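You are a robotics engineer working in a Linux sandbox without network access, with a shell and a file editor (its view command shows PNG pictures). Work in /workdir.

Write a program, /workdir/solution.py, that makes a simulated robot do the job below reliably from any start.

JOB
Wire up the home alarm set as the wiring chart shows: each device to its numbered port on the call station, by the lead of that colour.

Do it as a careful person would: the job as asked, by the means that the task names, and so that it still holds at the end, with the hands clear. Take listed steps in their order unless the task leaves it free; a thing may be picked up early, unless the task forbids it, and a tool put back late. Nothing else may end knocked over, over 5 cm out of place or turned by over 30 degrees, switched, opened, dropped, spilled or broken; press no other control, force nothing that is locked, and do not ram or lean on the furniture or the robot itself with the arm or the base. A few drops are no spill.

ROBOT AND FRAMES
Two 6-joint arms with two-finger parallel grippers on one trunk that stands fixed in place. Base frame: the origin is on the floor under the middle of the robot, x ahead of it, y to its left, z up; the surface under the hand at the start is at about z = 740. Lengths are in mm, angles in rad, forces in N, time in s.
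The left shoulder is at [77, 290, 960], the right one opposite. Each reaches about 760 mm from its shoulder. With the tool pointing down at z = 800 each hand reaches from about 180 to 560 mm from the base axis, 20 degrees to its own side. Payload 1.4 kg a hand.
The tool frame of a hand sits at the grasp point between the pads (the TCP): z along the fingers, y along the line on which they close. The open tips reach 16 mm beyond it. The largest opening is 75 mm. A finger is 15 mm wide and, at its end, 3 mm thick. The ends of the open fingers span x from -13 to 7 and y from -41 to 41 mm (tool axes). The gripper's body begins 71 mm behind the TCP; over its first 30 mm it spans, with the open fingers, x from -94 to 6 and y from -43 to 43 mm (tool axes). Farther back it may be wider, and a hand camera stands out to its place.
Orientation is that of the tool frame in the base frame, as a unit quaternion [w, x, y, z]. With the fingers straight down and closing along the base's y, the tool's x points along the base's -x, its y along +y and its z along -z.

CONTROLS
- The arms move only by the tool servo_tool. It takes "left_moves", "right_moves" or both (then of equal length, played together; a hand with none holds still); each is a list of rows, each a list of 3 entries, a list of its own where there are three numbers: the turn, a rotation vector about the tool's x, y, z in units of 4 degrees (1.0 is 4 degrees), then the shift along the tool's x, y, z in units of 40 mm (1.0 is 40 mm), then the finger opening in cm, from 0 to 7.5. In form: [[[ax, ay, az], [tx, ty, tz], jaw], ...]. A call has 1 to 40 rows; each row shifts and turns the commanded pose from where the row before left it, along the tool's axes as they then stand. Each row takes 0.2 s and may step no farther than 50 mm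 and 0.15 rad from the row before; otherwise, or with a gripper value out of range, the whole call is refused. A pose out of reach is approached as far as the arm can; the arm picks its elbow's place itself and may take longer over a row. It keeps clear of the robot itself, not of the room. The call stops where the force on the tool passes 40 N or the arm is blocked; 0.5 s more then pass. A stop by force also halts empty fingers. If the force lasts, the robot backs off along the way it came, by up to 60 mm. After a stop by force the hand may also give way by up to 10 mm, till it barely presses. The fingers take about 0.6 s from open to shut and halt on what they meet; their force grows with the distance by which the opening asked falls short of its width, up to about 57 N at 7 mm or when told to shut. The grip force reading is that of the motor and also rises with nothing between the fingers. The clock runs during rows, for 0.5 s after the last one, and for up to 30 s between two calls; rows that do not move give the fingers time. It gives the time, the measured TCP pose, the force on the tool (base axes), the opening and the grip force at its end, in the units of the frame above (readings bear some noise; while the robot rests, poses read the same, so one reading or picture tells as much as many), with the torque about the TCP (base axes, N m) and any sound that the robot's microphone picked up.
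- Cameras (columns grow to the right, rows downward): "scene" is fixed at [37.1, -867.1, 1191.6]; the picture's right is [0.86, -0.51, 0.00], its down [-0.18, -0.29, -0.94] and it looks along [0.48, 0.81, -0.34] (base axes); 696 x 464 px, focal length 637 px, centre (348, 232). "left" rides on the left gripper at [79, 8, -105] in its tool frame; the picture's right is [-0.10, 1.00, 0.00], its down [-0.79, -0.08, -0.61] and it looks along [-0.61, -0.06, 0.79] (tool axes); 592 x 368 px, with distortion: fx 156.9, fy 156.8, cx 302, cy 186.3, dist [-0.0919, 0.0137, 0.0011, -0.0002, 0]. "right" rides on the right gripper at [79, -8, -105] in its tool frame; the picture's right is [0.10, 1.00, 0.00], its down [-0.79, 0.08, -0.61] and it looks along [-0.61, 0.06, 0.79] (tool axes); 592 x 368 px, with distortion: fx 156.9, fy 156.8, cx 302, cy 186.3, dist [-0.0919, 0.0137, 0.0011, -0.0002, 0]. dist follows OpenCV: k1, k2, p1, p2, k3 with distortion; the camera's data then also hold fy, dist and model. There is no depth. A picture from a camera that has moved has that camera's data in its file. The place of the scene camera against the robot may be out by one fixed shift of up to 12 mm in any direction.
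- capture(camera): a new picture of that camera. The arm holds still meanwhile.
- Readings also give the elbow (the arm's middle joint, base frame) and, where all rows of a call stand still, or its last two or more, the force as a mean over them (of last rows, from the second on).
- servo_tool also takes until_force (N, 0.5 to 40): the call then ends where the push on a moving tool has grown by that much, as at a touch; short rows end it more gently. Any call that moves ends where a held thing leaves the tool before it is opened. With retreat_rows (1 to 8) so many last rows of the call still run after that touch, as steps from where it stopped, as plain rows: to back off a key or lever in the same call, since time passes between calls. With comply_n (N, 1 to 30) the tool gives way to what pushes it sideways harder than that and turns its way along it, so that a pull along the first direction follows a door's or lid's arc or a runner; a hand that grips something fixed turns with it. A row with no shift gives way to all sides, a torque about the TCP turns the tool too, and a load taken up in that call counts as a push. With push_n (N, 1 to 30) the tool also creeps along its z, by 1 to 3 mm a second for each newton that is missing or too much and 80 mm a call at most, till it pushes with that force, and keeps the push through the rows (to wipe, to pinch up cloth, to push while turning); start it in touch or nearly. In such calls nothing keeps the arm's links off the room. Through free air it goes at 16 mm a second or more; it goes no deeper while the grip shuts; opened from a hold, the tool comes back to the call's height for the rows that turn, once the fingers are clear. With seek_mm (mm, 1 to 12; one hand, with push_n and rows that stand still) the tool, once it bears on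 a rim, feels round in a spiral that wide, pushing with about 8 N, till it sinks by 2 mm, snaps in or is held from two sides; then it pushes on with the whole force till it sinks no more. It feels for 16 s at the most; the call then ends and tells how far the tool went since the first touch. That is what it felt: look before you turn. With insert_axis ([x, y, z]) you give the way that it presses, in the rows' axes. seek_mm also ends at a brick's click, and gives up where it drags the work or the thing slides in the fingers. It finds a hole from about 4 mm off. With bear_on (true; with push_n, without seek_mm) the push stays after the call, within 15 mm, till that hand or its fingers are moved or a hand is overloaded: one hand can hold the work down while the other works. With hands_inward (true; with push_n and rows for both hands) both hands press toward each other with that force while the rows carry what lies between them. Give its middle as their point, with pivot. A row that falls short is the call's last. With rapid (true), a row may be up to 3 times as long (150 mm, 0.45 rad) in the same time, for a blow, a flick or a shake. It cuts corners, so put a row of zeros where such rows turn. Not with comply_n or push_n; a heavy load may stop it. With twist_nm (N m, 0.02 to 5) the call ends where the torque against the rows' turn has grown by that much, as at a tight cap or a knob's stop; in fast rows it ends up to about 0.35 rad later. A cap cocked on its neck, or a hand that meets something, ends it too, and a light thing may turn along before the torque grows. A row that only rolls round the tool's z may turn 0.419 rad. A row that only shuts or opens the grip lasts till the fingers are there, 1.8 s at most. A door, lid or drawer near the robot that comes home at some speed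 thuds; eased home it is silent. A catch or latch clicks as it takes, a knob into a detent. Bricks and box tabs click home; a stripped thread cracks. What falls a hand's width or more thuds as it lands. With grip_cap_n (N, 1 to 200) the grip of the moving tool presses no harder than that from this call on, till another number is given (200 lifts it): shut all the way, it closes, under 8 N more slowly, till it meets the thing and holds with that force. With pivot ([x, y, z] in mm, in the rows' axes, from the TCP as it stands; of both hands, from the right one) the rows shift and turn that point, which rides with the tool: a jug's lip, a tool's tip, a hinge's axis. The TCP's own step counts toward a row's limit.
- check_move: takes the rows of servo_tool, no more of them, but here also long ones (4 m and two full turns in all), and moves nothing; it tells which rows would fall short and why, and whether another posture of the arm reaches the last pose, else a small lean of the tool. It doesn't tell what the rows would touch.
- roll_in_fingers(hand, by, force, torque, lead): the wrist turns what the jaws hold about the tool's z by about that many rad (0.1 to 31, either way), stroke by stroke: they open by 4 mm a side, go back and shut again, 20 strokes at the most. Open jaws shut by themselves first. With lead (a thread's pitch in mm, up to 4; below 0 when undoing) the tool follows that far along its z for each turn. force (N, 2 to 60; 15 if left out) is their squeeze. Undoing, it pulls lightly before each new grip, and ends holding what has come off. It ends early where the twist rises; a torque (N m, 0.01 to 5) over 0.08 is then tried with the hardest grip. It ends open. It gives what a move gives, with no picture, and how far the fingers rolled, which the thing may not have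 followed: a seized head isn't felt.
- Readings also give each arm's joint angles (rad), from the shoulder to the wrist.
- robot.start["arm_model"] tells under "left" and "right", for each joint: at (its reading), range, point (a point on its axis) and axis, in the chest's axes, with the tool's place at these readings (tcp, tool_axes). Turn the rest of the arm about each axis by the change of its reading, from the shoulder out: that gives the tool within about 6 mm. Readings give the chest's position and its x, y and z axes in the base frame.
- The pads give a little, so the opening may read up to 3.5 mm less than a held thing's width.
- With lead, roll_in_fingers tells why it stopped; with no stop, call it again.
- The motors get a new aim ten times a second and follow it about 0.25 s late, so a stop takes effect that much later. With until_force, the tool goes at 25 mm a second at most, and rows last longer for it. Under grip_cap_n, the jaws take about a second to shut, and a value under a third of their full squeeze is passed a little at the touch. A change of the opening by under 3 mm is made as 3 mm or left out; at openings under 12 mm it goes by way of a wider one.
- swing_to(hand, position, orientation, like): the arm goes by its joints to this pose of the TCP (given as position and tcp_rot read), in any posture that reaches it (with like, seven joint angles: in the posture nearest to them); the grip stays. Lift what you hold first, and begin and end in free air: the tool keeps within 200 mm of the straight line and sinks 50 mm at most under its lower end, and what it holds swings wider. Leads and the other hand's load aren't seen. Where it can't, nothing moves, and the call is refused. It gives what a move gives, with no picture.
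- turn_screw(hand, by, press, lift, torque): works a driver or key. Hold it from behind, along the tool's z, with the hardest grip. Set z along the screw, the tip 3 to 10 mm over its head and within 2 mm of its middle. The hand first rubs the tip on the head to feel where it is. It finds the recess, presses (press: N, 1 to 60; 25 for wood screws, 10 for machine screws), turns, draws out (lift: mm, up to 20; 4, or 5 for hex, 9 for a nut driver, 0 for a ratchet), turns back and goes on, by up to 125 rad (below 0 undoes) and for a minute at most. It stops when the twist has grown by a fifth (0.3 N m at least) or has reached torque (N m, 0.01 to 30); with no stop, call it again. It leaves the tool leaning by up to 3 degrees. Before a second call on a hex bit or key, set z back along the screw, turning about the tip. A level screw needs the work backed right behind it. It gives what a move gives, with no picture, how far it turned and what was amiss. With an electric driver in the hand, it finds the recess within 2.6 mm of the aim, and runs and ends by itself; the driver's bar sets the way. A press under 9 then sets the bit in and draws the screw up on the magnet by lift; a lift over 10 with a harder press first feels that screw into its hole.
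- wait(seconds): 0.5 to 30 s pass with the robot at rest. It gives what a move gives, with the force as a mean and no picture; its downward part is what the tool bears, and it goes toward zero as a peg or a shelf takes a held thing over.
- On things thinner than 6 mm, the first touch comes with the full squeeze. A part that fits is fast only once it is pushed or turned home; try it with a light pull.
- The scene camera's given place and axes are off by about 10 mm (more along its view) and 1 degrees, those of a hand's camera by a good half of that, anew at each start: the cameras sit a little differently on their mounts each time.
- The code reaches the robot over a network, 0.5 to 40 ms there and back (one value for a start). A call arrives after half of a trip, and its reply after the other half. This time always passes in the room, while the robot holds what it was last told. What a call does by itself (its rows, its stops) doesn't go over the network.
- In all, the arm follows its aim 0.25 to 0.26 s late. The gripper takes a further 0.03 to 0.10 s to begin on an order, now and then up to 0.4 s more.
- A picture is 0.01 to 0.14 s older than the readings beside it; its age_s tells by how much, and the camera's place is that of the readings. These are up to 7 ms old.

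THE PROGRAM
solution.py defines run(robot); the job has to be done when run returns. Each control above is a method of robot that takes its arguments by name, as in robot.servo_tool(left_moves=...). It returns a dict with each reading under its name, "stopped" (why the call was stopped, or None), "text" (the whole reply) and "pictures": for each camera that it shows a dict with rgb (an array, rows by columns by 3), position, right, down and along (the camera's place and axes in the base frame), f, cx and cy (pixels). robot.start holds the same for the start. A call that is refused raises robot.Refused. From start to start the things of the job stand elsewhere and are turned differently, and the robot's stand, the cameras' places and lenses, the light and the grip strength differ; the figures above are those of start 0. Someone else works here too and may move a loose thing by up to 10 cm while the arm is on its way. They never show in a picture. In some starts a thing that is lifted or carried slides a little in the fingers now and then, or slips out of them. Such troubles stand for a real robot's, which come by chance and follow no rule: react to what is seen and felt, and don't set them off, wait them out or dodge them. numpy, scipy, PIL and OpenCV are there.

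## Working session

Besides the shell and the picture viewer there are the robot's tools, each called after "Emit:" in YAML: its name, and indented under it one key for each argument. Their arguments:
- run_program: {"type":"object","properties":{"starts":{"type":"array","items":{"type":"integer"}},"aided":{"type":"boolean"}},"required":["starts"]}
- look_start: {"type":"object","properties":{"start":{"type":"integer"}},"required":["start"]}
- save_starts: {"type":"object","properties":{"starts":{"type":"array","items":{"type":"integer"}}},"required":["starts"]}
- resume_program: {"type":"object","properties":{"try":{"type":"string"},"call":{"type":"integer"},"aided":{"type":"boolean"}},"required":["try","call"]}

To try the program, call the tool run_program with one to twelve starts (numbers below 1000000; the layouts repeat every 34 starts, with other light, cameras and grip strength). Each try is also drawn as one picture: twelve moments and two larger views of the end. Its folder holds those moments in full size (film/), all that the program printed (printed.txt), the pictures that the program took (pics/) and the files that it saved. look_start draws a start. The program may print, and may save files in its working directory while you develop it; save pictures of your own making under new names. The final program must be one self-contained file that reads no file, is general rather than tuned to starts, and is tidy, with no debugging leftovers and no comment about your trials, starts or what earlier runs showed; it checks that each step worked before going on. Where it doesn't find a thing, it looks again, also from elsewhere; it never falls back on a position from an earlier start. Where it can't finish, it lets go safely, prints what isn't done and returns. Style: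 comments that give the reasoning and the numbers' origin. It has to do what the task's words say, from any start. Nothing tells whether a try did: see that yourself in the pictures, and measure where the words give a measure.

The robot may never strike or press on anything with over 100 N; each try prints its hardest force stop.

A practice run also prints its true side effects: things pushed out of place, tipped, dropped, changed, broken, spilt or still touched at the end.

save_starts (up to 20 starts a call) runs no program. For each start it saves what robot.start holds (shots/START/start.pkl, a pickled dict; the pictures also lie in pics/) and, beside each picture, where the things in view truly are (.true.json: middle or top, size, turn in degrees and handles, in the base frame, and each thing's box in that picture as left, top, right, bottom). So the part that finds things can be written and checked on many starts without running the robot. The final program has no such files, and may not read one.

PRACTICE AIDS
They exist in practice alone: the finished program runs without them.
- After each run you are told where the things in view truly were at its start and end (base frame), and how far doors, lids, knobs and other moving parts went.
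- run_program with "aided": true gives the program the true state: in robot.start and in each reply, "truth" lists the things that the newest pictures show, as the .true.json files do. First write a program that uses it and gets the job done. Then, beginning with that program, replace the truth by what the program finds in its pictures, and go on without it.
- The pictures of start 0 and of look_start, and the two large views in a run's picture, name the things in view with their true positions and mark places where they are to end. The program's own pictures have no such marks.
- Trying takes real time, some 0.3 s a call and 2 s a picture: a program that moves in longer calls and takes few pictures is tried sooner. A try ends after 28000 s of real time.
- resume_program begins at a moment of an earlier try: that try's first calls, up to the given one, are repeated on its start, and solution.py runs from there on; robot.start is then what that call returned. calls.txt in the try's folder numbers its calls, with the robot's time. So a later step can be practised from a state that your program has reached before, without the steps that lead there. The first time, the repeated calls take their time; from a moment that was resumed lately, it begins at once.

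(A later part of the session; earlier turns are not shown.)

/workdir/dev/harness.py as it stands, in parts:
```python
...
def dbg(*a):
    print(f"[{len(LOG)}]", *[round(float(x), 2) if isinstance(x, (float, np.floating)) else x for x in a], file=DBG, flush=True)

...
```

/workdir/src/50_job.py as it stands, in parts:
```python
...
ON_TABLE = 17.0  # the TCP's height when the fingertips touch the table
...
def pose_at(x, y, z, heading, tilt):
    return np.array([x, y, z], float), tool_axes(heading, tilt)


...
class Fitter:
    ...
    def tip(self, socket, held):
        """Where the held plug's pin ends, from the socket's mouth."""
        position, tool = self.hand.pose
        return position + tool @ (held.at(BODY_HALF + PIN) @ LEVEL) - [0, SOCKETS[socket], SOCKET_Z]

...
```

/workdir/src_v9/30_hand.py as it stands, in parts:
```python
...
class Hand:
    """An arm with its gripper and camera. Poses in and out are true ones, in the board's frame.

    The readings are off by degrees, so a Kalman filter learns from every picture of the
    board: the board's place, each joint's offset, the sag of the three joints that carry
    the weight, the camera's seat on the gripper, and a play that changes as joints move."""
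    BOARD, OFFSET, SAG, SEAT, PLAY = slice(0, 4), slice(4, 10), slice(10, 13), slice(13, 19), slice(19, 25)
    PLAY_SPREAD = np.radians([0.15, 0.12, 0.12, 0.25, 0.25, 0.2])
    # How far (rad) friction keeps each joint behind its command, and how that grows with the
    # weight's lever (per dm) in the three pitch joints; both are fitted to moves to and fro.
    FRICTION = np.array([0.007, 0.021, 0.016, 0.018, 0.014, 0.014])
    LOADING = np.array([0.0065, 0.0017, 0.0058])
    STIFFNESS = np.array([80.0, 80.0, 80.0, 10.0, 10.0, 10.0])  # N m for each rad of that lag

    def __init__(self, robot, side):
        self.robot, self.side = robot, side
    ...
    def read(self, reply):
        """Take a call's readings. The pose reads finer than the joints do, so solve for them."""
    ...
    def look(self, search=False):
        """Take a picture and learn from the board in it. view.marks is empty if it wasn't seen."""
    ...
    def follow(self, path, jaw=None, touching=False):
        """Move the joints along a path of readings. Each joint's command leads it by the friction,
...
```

```bash
cd /workdir && sed -n 1,260p src/50_job.py
```

```text
# ------------------------------------------------------------------ the job

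# The set's printed wiring chart, under the hand on whose side each lead and its sockets are. The
# device comes first: it is nearer to the lead, so the lead's other end stays out on free table.
WIRING = {"left": [("red", "smoke"), ("red", "port 1"), ("green", "door"), ("green", "port 2")],
          "right": [("yellow", "gas"), ("yellow", "port 4"), ("blue", "help"), ("blue", "port 3")]}

# At this tilt the gripper's nose clears the gas alarm, and the camera still clears the table.
TILT = 45.0
LEVEL = tool_axes(0, TILT)
FORWARD, LEFT = ahead(0), ahead(90)
JAW = 30.0  # the opening round a plug: 9 mm to spare a side, and clear of the next plug
NARROW_JAW = 21.0  # as much to spare round a cord, and half of it round a plug in a tight place
GRIP_BACK = 13.0  # the fingers take the back of a plug's body, so that they stay clear of the socket's face
ON_TABLE = 17.0  # the TCP's height when the fingertips touch the table
HOME_GAP = 3.5  # a plug that only rests on its catch stands 6 mm proud; pictures tell it to 2 mm


def pose_at(x, y, z, heading, tilt):
    return np.array([x, y, z], float), tool_axes(heading, tilt)


def grasp_pose(plug, z):
    return pose_at(*plug.at(-GRIP_BACK)[:2], z, plug.heading, TILT)


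def bend(plug):
    """By how many degrees a plug's cord turns to the left on its way to the lead's middle."""
    steps = np.diff(plug.cord[:MIDDLE], axis=0)
    headings = np.degrees(np.unwrap(np.arctan2(steps[:, 1], steps[:, 0])))
    return headings[-3:].mean() - headings[0]


def in_front(plugs):
    """Whether these plugs lie before the board rather than beside it."""
    return max(plug.middle[0] for plug in plugs) < 25


def bold(attempt):
    """A cord that lies over another one stands off the table, where the fingers miss it. So every
    third attempt goes for the plug itself, even where that means brushing other cords aside."""
    return attempt % 3 == 2


def cluttered(views, plug, k, heading, jaw):
    """Whether anything but that stretch of lead lies where the fingers come down round point k of a cord.
    A cord that hangs in the air seems to lie elsewhere in each view, so one clear view is enough."""
    along, aside = np.mgrid[-12:13:2.0, -jaw / 2 - 5:jaw / 2 + 6:2.0]
    points = np.r_[plug.cord[k, :2], 3] + along[..., None] * ahead(heading) + aside[..., None] * ahead(heading + 90)
    own = np.arange(len(plug.cord))[max(0, k - 8):k + 9]
    widths = np.where(own < PLUG_END, BODY_RADIUS, CORD_RADIUS) + 5.5  # with the picture's blur
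    foreign = np.all(np.linalg.norm(points[:, :, None] - plug.cord[own], axis=3) > widths, 2)
    for view in views:
        shown = {colour: purity_at([view], colour, points) > 0.4 for colour in COLOURS}
        if shown[plug.colour].sum() > 12 and all(np.sum(there & (foreign | (colour != plug.colour))) <= 3
                                                 for colour, there in shown.items()):
            return False
    return True


class Fitter:
    """One hand at work. `filled` is shared by both: the colour of the plug in each socket that has one."""

    def __init__(self, robot, side, filled):
        self.hand, self.filled = Hand(robot, side), filled
        self.troubles = (Trouble, robot.Refused)
        self.knows_board, self.taken_at, self.towed_at = False, None, []
        # Sockets that a plug was brought to, where it was heard to snap, and where it was then seen home.
        self.begun, self.snapped, self.home = set(), set(), set()

    def pose(self, x, y, z, heading, tilt):
        """A pose given for the left hand, mirrored for the right one."""
        return pose_at(x, self.hand.sign * y, z, self.hand.sign * heading, tilt)

    def sockets_of(self, colour):
        return [SOCKETS[socket] for socket, there in self.filled.items() if there == colour]

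    def park(self):
        """Go up and out to this hand's side, clear of the work and of the other hand."""
        position, tool = self.pose(-200, 380, 230, 0, 10)
        try:
            self.hand.travel((position - [0, self.hand.state[1], 0], tool), step=40)
        except self.troubles as trouble:
            print(f"{trouble}; it only rises")
            dbg('TROUBLE', trouble)
            self.hand.rise(position[2])

    def find_board(self):
        """Find the board, then look at it from several postures, so that the joints' errors show."""
        hand = self.hand
        for place in ((-140, 70, 125, 0, 40), (-170, 20, 140, 0, 35), (-150, 150, 150, -15, 30), (-130, 0, 110, 5, 45)):
            hand.move(self.pose(*place), jaw=40, step=40)
            if hand.look(search=True).marks:
                break
        else:
            raise Trouble(f"the {hand.side} hand's camera does not find the alarm set")
        for place in ((-100, 50, 95, 15, 45), (-130, 190, 110, -25, 35)):
            hand.move(self.pose(*place), step=40)
            hand.look()
        # With the fingers down over bare table, their tips show where the camera sits.
        for place in ((-170, 100, 90, -10, 5), (-150, 30, 80, 0, 5), (-160, 180, 80, -20, 0)):
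            hand.move(self.pose(*place), step=40)
            if hand.learn_seat(hand.look()):
                break
        self.knows_board = True
        dbg('board', hand.side, hand.state[:3], np.degrees(hand.state[3]), hand.state[13:16])

    # ---- finding a lead

    def survey(self, colour, least_views):
        """The lead's loose plugs, each with its cord, and the views that were taken. It looks from
        one place after another, before the board and beside it, till it is sure of a plug."""
        seated = [np.array([-BODY_HALF, y, SOCKET_Z]) for y in self.sockets_of(colour)]
        loose, views, found, plugs = 2 - len(seated), [], [], []
        for place in ((-100, 280, 130, 0, 0), (10, 380, 150, 0, 15), (-110, 130, 120, 0, 0),
                      (-70, 390, 120, 10, 5), (60, 420, 110, 0, 25), (-150, 240, 100, 15, 0)):
            if not self.hand.can_hold(self.pose(*place), 75):
                continue
            self.hand.travel(self.pose(*place), jaw=75, step=40)
            view = self.hand.look()
            views.append(view)
            # Leave out what is beyond this hand's reach, and the plug that is already in.
            found += [plug for plug in find_plugs(view, colour) if self.hand.sign * plug.middle[1] > -120
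                      and all(np.linalg.norm(view.project(plug.middle) - view.project(s)) > 12 for s in seated)]
            plugs = []
            for plug in sorted(found, key=lambda plug: -plug.score):
                plug.cord = trace_cord(views, colour, plug)
                # Only what has a cord is a plug, and each counts once.
                if len(plug.cord) > PLUG_END + 7 and all(np.linalg.norm(plug.middle - p.middle) > 12 for p in plugs):
                    plugs.append(plug)
            sure = [plug for plug in plugs if plug.score > 0.6]
            if sure and len(views) >= max(least_views, 1 if len(sure) >= loose else 2):
                plugs = sure
                break
        dbg('survey', colour, len(views), [(p.middle[:2].round(), round(p.heading), round(float(p.score), 2), len(p.cord)) for p in plugs])
        if not plugs:
            raise Trouble(f"no loose {colour} plug is in sight")
        return sorted(plugs[:loose], key=self.outerness), views

    def outerness(self, plug):
        """Less for the plug on the board's side of a lead: its cord bends outward. Taken first,
        it leaves the lead uncrossed. A degree of bend counts as 2 mm of place."""
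        return self.hand.sign * (2 * bend(plug) + plug.middle[1])

    def handy(self, plug, views, jaw):
        """Whether a plug can be taken as it lies, for a socket."""
        return (abs(plug.heading) < 100 and not cluttered(views, plug, 5, plug.heading, jaw)
                and self.hand.can_hold(grasp_pose(plug, 18), jaw)
                and self.hand.can_visit([grasp_pose(plug, 120), grasp_pose(plug, 18)], jaw))

    # ---- taking hold

    def close_on(self, position, tool):
        """Lower the open fingers onto the table and shut them there. A short move may end 2 to 4 mm off,
        so it is repeated till it ends well. Fingers that end a little high again and again are on the
        table all the same; on a plug they would be 12 mm higher."""
        hand = self.hand
        high, near, down = (np.r_[position[:2], z] for z in (45, 28, ON_TABLE))
        for high_by in (3.0, 4.5, 6.5):
            hand.move((high, tool), (near, tool), step=12)
            hand.look()
            # The aim lies a little below the table; less so with a folded arm, which is much stiffer.
            below = np.interp(hand.q[Chain.ELBOW], [2.3, 2.7], [2.5, 0.5])
            hand.move((down - below * UP, tool), step=4, touching=True)
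            miss = hand.pose[0] - down
            dbg('down', miss, hand.force)
            if np.linalg.norm(miss[:2]) < 4.5 and miss[2] < high_by:
                # Tips that bear on the table may stick on it, so ease off; but a stretched arm would spring up.
                if hand.q[Chain.ELBOW] > 1.2:
                    hand.send([hand.q + hand.bias] * 2)
                return hand.grip(0)
            if miss[2] > 16:  # the gripper has come down on something taller than a plug
                break
        raise Trouble(f"the {hand.side} hand's fingers do not get down to the table")

    def pick(self, plug, jaw):
        """Take a plug from the table. Returns where it is in the hand's level frame."""
        hand, colour = self.hand, plug.colour
        # From this high the camera looks down on the plug at 45 degrees, with the wrist as it will grasp.
        hand.travel(grasp_pose(plug, 120), jaw=jaw)
        view = hand.look()
        again = [p for p in find_plugs(view, colour, plug.middle)
                 if np.linalg.norm(p.middle - plug.middle) < 15 and abs(wrap(p.heading - plug.heading)) < 25]
        dbg('hover', len(view.marks), [((p.middle - plug.middle)[:2], round(wrap(p.heading - plug.heading)), round(float(p.score), 2)) for p in again])
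        if not again:
            raise Trouble(f"the {colour} plug is no longer where it was seen")
        plug = again[0]
        self.close_on(*grasp_pose(plug, 0))
        if not hand.holds_plug():
            raise Trouble(f"the fingers missed the {colour} plug")
        self.taken_at = grasp_pose(plug, 22)
        hand.look()
        position, tool = hand.pose
        frame = tool @ LEVEL.T
        # The readings and the intended grasp are each good to a millimetre or two, so take their mean.
        middle = ((plug.middle - position) @ frame * [1, 0, 1] + [GRIP_BACK, 0, BODY_RADIUS - ON_TABLE]) / 2
        held = Plug(middle, 0, np.degrees(np.arcsin((plug.axis @ frame)[2])))
        dbg('held', held.middle, held.pitch, hand.width)
        hand.rise(82)
        return held

    def free_spot(self, colour, views, attempt):
        """The y of a place before the board that is free of other leads: just beyond the board's
        end, or a hand's length beside the plug that is already in, since the cord will swing the
        loose one round to point away from that. Each attempt tries another distance."""
        tied, sign = self.sockets_of(colour), self.hand.sign
        spots = tied[0] + sign * np.arange(60, 230, 20) if tied else sign * np.arange(230, 410, 20)
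        liked = (tied[0] + sign * 185 if tied else sign * 330) + sign * 30 * (0, 1, -1)[attempt % 3]
        x, y = np.mgrid[-120:-30:3.0, -60:60:3.0]

        def cost(spot):
            points = np.stack([x, y + spot, 0 * x], -1)
            crowd = sum(np.sum(purity_at(views, other, points) > 0.4) for other in COLOURS if other != colour)
            return 5 * crowd + abs(spot - liked)

        return min(spots, key=cost)

    def plan_tow(self, plugs, views, attempt):
        """The best way to tow a lead that the arm can go: the plug, the number of the point on its
        cord, the opening, the pose to take it in, and the poses to drag it by."""
        hand, colour = self.hand, plugs[0].colour
        tied, spot = self.sockets_of(colour), self.free_spot(colour, views, attempt)
        # A tied lead is taken at its plug. A loose one is taken 12 cm from its end, so that both plugs
        # follow, or at 8 cm if they only have to be parted. Each attempt varies this a little.
        parting = not tied and in_front(plugs)
        best = (PLUG_END - 1 if tied else 17 if parting else 25) + (0, 2, -2)[attempt % 3]
        plug_only = bool(tied) and bold(attempt)

        @functools.cache
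        def grasp(n, k, tilt, skew):
            plug, jaw = plugs[n], JAW if k < PLUG_END and not plug_only else NARROW_JAW
            way = plug.cord[k - 1] - plug.cord[k + 1]
            heading = np.degrees(np.arctan2(way[1], way[0])) + skew
            tool = tool_axes(heading, tilt)
            # The fingers' end meets the cord: its middle if they are upright, else its lower corner.
            pose = np.r_[(plug.cord[k] - tool @ [min(7, tilt / 3), 0, 16])[:2], 18], tool
            possible = hand.sees(raised(pose, 37), plug.cord[k]) and hand.can_hold(pose, jaw)
            return pose, heading, jaw, possible, cluttered(views, plug, k, heading, jaw)

        @functools.cache
        def failures(n, k):
            """How often a tow has begun at this point: it failed, or the lead would be gone from there."""
            return sum(np.linalg.norm(plugs[n].cord[:k + 1][-1] - point) < 12 for point in self.towed_at)

        def cost(choice):
            """In steps along the cord. `share` is how much of the turn toward the board the hand makes."""
            n, k, tilt, skew, share, aside, crowded = choice
            toward_other = 0 if tied else max(0, share * plugs[n].heading * np.sign(bend(plugs[n])))
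            return (abs(k - best) + n + abs(tilt - 10) / 5 + abs(skew) / 10 + 50 * crowded + toward_other / 8
                    + (1 - share) * (1 + abs(plugs[n].heading) / 3) + (50 - aside) / 4
                    + 100 * (plug_only and k >= PLUG_END) + 20 * failures(n, k))

        # The plugs of a loose lead trail close together; a last step aside parts them.
        choices = itertools.product(range(len(plugs)), range(1, MIDDLE + 2, 2), (-10, 0, 10, 25, 42),
                                    (0, -25, 25, 180, 155, -155), (1, 0.5, 0), (0,) if tied else (50, 0), (0, 1))
        for n, k, tilt, skew, share, aside, crowded in sorted(choices, key=cost):
            plug = plugs[n]
            if k > len(plug.cord) - 5:
```

```bash
cd /workdir && sed -n 260,510p src/50_job.py
```

```text
            if k > len(plug.cord) - 5:
                continue
            pose, heading, jaw, possible, clutter = grasp(n, k, tilt, skew)
            if not possible or clutter != crowded:
                continue
            turn = rot(UP * np.radians(-share * plug.heading))
            # Farther back the table ends, or the arm would meet the robot's trunk.
            x = max(-68 + turn[0] @ (pose[0] - plug.middle), -215, 285 - hand.state[0])
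            y = spot + turn[1] @ (pose[0] - (plug.middle if tied else plug.cord[:MIDDLE][-1]))
            y = pose[0][1] if parting and aside else y
            if tied:  # a quarter of the cord between the socket and the fingers is to stay slack
                shorter = min(1, 0.75 * 5 * (2 * MIDDLE - k) / np.hypot(x, y - tied[0]))
                x, y = shorter * x, tied[0] + shorter * (y - tied[0])
            way = [pose_at(*place, heading - share * plug.heading, min(tilt, 15))
                   for place in ((x + 20, y, 53), (x, y + aside * np.sign(bend(plug)), 23))]
            if hand.can_hold(way[1], jaw) and hand.can_visit([raised(pose, 70), pose, raised(pose, 34), *way], jaw):
                dbg('tow', colour, n, k, tilt, skew, share, aside, crowded, pose[0], way[1][0])
                return plug, k, jaw, pose, way
        raise Trouble(f"the {colour} lead cannot be taken anywhere")

    def tow(self, plugs, views, attempt):
        """Drag a lead till its loose plugs lie on free table, pointing at the board. The pads give
        by about the cord's thickness, so only the next survey can tell whether it came along."""
        hand = self.hand
        plug, k, jaw, pose, way = self.plan_tow(plugs, views, attempt)
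        self.towed_at.append(plug.cord[k])
        hand.travel(raised(pose, 70), raised(pose, 37), jaw=jaw)
        across = np.arange(-12, 12.1, 1.0)[:, None] * pose[1][:, 1]
        shown = purity_at([hand.look()], plug.colour, plug.cord[k - 1:k + 2] + across[:, None]).mean(1)
        dbg('cord', shown.max(), np.average(across, 0, shown ** 4 + 1e-9))
        if shown.max() < 0.4:
            raise Trouble(f"the {plug.colour} cord is no longer where it was seen")
        self.close_on(pose[0] + np.average(across, 0, shown ** 4), pose[1])
        dbg('cord width', hand.width)
        hand.rise(52)
        hand.travel(*way, step=12)
        hand.look()  # DEV
        hand.grip(jaw)
        hand.rise(85)

    def fetch(self, colour, attempt):
        """Take one of a lead's loose plugs. If they lie badly, tow the lead instead and return None."""
        plugs, views = self.survey(colour, 1 + attempt // 2)
        # From beside the board, a loose lead's other end would be drawn round the board's corner.
        if self.sockets_of(colour) or in_front(plugs) or attempt > 5:
            for plug, jaw in itertools.product(plugs, (JAW, NARROW_JAW)):
                if self.handy(plug, views, jaw):
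                    dbg('handy', plugs.index(plug), jaw)
                    return self.pick(plug, jaw)
        self.tow(plugs, views, attempt)
        return None

    # ---- plugging in

    def sunk(self, socket, held, depth, up=0.0):
        """The pose at which the held plug is level, with its pin that deep in a socket."""
        tool = tool_axes(0, TILT - held.pitch)
        return np.array([depth, SOCKETS[socket], SOCKET_Z + up]) - tool @ (held.at(BODY_HALF + PIN) @ LEVEL), tool

    def tip(self, socket, held):
        """Where the held plug's pin ends, from the socket's mouth."""
        position, tool = self.hand.pose
        return position + tool @ (held.at(BODY_HALF + PIN) @ LEVEL) - [0, SOCKETS[socket], SOCKET_Z]

    def push(self, socket, held, most, rows):
        """Push a plug into a socket with a force, or what the wrist can give, and ease off again. The
        soft joints are wound up by as much as that force bends them. A few newtons across the pin jam
        it, and friction hides them, so the force is swept to and fro: sideways, and along the fingers,
        which costs the wrist nothing."""
        hand = self.hand
        pose, point = self.sunk(socket, held, 11.5), held.middle @ LEVEL
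        q = hand.joints_for(pose, hand.q)[0]
        # The robot calls itself blocked when a wrist joint lags by 0.52 rad.
        force = min(most, 0.49 / np.abs(hand.winding(q, point, FORWARD)).max())
        ramp = [share * FORWARD for share in np.linspace(0.05, 1, int(force / 4) + 2)[:-1]]
        swept = [FORWARD + (0.08 + 0.23 * np.sin(2 * angle)) * pose[1][:, 2] + 0.13 * np.sin(3 * angle) * LEFT
                 for angle in np.linspace(0, 2 * np.pi, rows)]
        hand.send([q + hand.bias + hand.winding(q, point, force * way) for way in ramp[1:] + swept + ramp[::-1]])
        dbg('pushed', most, force, self.tip(socket, held), hand.force, "snap" in hand.heard)

    def caught(self, socket, held):
        """Whether the pin is in its hole: then it doesn't follow a step aside, which pulls with 1.5 N."""
        before = self.tip(socket, held)
        position, tool = self.hand.pose
        self.hand.move((position + 14 * self.hand.sign * LEFT, tool), step=4, touching=True)
        dbg('caught', before, self.tip(socket, held) - before)
        return np.linalg.norm((self.tip(socket, held) - before)[:2]) < 5

    def aim(self, socket, held, up, depths):
        """Near a socket step by step, till a picture has the pin 4 mm before it and in line."""
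        for depth in (*depths, -4, -4, -4, -4):
            if not self.hand.holds_plug():
                raise Trouble(f"the plug for the {socket} socket has slipped from the fingers")
            self.hand.move(self.sunk(socket, held, depth, up), step=3)
            dbg('tip  ctl', self.tip(socket, held) - [depth, 0, up])
            view = self.hand.look()
            dbg('tip', self.tip(socket, held), self.hand.width, len(view.marks))
            if depth == -4 and np.abs(self.tip(socket, held)[1:] - [0, up]).max() < 1.2:
                return

    def enter(self, socket, held):
        """Bring the pin into a socket, up to its catch."""
        hand = self.hand
        hand.travel(self.sunk(socket, held, -45, 45), self.sunk(socket, held, -22, 2), step=22)
        hand.look()
        # The soft wrist lets a pin that meets the face slide down it, so it is aimed a little high.
        for up, depths in ((2.0, (-14, -9)), (0.0, (-8,)), (3.5, (-8,))):
            self.aim(socket, held, up, depths)
            dbg('AIMED', socket, self.tip(socket, held))
            hand.move(self.sunk(socket, held, 8, up), step=2.5, touching=True)
            dbg('tip', self.tip(socket, held), hand.force)
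            self.push(socket, held, 9, 13)
            depth = self.tip(socket, held)[0]
            if self.caught(socket, held):
                return
            dbg('MISS', self.tip(socket, held))
            # A pin that misses gets 2.5 mm into the socket's mouth at most, so it is no longer than that.
            held.middle[0] -= np.clip(depth - 2.5, 0, 3)
            hand.move(self.sunk(socket, held, -13, up), step=5)
        raise Trouble(f"the plug does not go into the {socket} socket")

    def push_home(self, socket, held):
        """Push till the plug snaps in, which takes 22 to 25 N, but twice at most; then let it go."""
        hand = self.hand
        hand.heard = ""
        for _ in range(2):
            self.push(socket, held, 26, 25)
            if "snap" in hand.heard:
                self.snapped.add(socket)
                break
            if not self.caught(socket, held):
                raise Trouble(f"the pin has missed the {socket} socket")
        self.taken_at = None
        hand.relax()
        hand.grip(JAW)
        hand.move(raised(hand.pose, 45, -15), step=12)

    def regrip(self, socket, gap):
        """Take hold of a plug that stands proud of its socket. Up here the camera clears the table
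        with the fingers 9 degrees flatter, and so the wrist can push a fifth harder."""
        hand, held = self.hand, Plug([GRIP_BACK, 0, -9], 0, -9)
        pose = self.sunk(socket, held, PIN - gap)
        hand.travel(raised(pose, 45, -15), raised(pose, 18, -5), jaw=JAW)
        hand.look()
        hand.move(pose, step=4)
        hand.grip(0)
        if not hand.holds_plug():
            raise Trouble(f"the fingers missed the plug in the {socket} socket")
        return held

    def inspect(self, colour, socket):
        """Look, from two places if need be, whether a plug is in a socket. Returns how much pin shows."""
        hand, y = self.hand, SOCKETS[socket]
        self.home.discard(socket)
        gap = None
        poses = [self.pose(-60, hand.sign * y + aside, 95, heading, tilt)
                 for aside, heading, tilt in ((45, -25, 25), (10, -5, 10), (60, -35, 35), (25, -15, 35))]
        for pose in itertools.islice((pose for pose in poses if hand.can_visit([pose], 75)), 2):
            hand.travel(pose, jaw=75)
            view = hand.look()
            guess = Plug([-BODY_HALF - 3, y, SOCKET_Z], 0)
            across = np.cross(guess.middle - view.pose[0], FORWARD)
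            plug = fit_plug([view], colour, guess, [[6, 0, 0, 0, 0], [*across / np.linalg.norm(across), 0, 0]])
            score = likeness(view, colour, plug.middle[None], plug.axis[None])[0]
            dbg('gap', socket, plug.middle - [-BODY_HALF, y, SOCKET_Z], score, len(view.marks))
            if score > 0.3:
                self.filled[socket], gap = colour, -BODY_HALF - plug.middle[0]
                if gap < HOME_GAP or socket not in self.snapped:
                    break
        if gap is None:
            self.filled.pop(socket, None)
            self.snapped.discard(socket)
        elif gap < HOME_GAP and socket in self.snapped:
            self.home.add(socket)
        return gap

    def let_go(self):
        """After any trouble: stop pressing, lay a held plug back where it lay, and rise."""
        hand, taken_at = self.hand, self.taken_at
        self.taken_at = None
        try:
            hand.relax()
            if taken_at and hand.width > 6:
                if hand.pose[0][0] > -60 and abs(hand.pose[0][1]) < 250:
                    hand.move(raised(hand.pose, 0, -25), step=8)  # the pin may be in a socket
                hand.rise(85)
                hand.travel(raised(taken_at, 60), taken_at, step=20)
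        except self.troubles as trouble:
            print(f"{trouble}; letting go where it is")
        hand.grip(max(hand.jaw, JAW))
        hand.rise(85)

    def connect(self, colour, socket, attempts):
        """See to it that a plug of this colour is fully home in a socket. True if it already was."""
        due = socket in self.begun
        for attempt in attempts:
            try:
                gap = self.inspect(colour, socket) if due else None
                if socket in self.home or attempt == attempts[-1]:
                    return socket in self.home and attempt == attempts[0]
                # A plug stands 40 mm out of its socket, and its cord hangs in the air for 50 mm more.
                length = 40 if bold(attempt) else 90
                self.hand.blocks = np.vstack([BLOCKS, *([-length, 0, SOCKETS[s] - 8, SOCKETS[s] + 8, 41]
                                                        for s in self.filled if s != socket)])
                due = gap is not None
                held = self.regrip(socket, gap) if due else self.fetch(colour, attempt)
                if held is None:
                    continue
                self.begun.add(socket)
                if not due:
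                    due = True
                    self.enter(socket, held)
                self.push_home(socket, held)
            except self.troubles as trouble:
                print(f"{trouble}; trying again")
                dbg('TROUBLE', trouble)
                self.let_go()
        return False

    def work(self, attempts):
        """Go over this hand's sockets and park. True if all were found home, with nothing to do."""
        found_home = False
        try:
            if not self.knows_board:
                self.find_board()
            found_home = all([self.connect(colour, socket, attempts) for colour, socket in WIRING[self.hand.side]])
        except self.troubles as trouble:
            print(trouble)
            dbg('TROUBLE', trouble)
        self.park()
        return found_home


def run(robot):
    filled = {}
    fitters = [Fitter(robot, side, filled) for side in WIRING]
    try:
        fitters[1].park()
        # Later work may disturb earlier plugs, so rounds go on till one finds nothing to do.
        # A socket gets eight attempts a round; the attempt's number varies what is tried.
        for first in range(0, 24, 8):
            if all([fitter.work(range(first, first + 8)) for fitter in fitters]):
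                break
    except robot.Refused as refusal:
        print(f"The robot will not move on: {refusal}")
    undone = [f"{colour} plug in {socket}" for fitter in fitters for colour, socket in WIRING[fitter.hand.side]
              if socket not in fitter.home]
    print("Not done: " + ", ".join(undone) if undone else "All eight plugs are home.")
```

```bash
cd /workdir && python - <<'EOF'
import re
p='src/50_job.py'; s=open(p).read()
def rep(a,b):
    global s
    assert s.count(a)==1,(a,s.count(a))
    s=s.replace(a,b)
rep("""            view = self.hand.look()
            dbg('tip', self.tip(socket, held), self.hand.width, len(view.marks))
""","""            self.hand.look()
            dbg('tip', self.tip(socket, held), self.hand.width)
""")
rep("""        self.knows_board, self.taken_at, self.towed_at = False, None, []
""","""        self.knows_board = False
        self.taken_at = None  # the pose in which to lay the held plug back
        self.towed_at = []  # the points at which cords were taken for a tow
""")
rep("""            return sum(np.linalg.norm(plugs[n].cord[:k + 1][-1] - point) < 12 for point in self.towed_at)
""","""            cord = plugs[n].cord
            return sum(np.linalg.norm(cord[min(k, len(cord) - 1)] - point) < 12 for point in self.towed_at)
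""")
rep("""            way = [pose_at(*place, heading - share * plug.heading, min(tilt, 15))
""","""            # The fingertips pass 35 mm over the table, clear of other plugs, and let go just above it.
            way = [pose_at(*place, heading - share * plug.heading, min(tilt, 15))
""")
rep("""        hand.look()  # DEV
""","")
rep("""        high, near, down = (np.r_[position[:2], z] for z in (45, 28, ON_TABLE))
""","""        # The fingertips come in over a plug's height, and a last picture is taken 11 mm before they touch.
        high, near, down = (np.r_[position[:2], z] for z in (45, 28, ON_TABLE))
""")
open(p,'w').write(s)
p='src/30_hand.py'; s=open(p).read()
rep("""    BOARD, OFFSET, SAG, SEAT, PLAY = slice(0, 4), slice(4, 10), slice(10, 13), slice(13, 19), slice(19, 25)
""","""    # The state begins with the board's x, y, z and turn; these parts follow.
    OFFSET, SAG, SEAT, PLAY = slice(4, 10), slice(10, 13), slice(13, 19), slice(19, 25)
""")
open(p,'w').write(s)
EOF
grep -n "BOARD" src/* dev/*.py | head; python build.py final; python -m pyflakes solution.py 2>&1 | head; awk 'length>120' solution.py | head; grep -n "dbg\|DEV\|truth\|open(" solution.py | head; cp -r src src_v10; md5sum solution.py
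```

```text
1270 lines
python3.13: No module named pyflakes
755d70643f701a4cbcfc8e537b88f28b  solution.py
```

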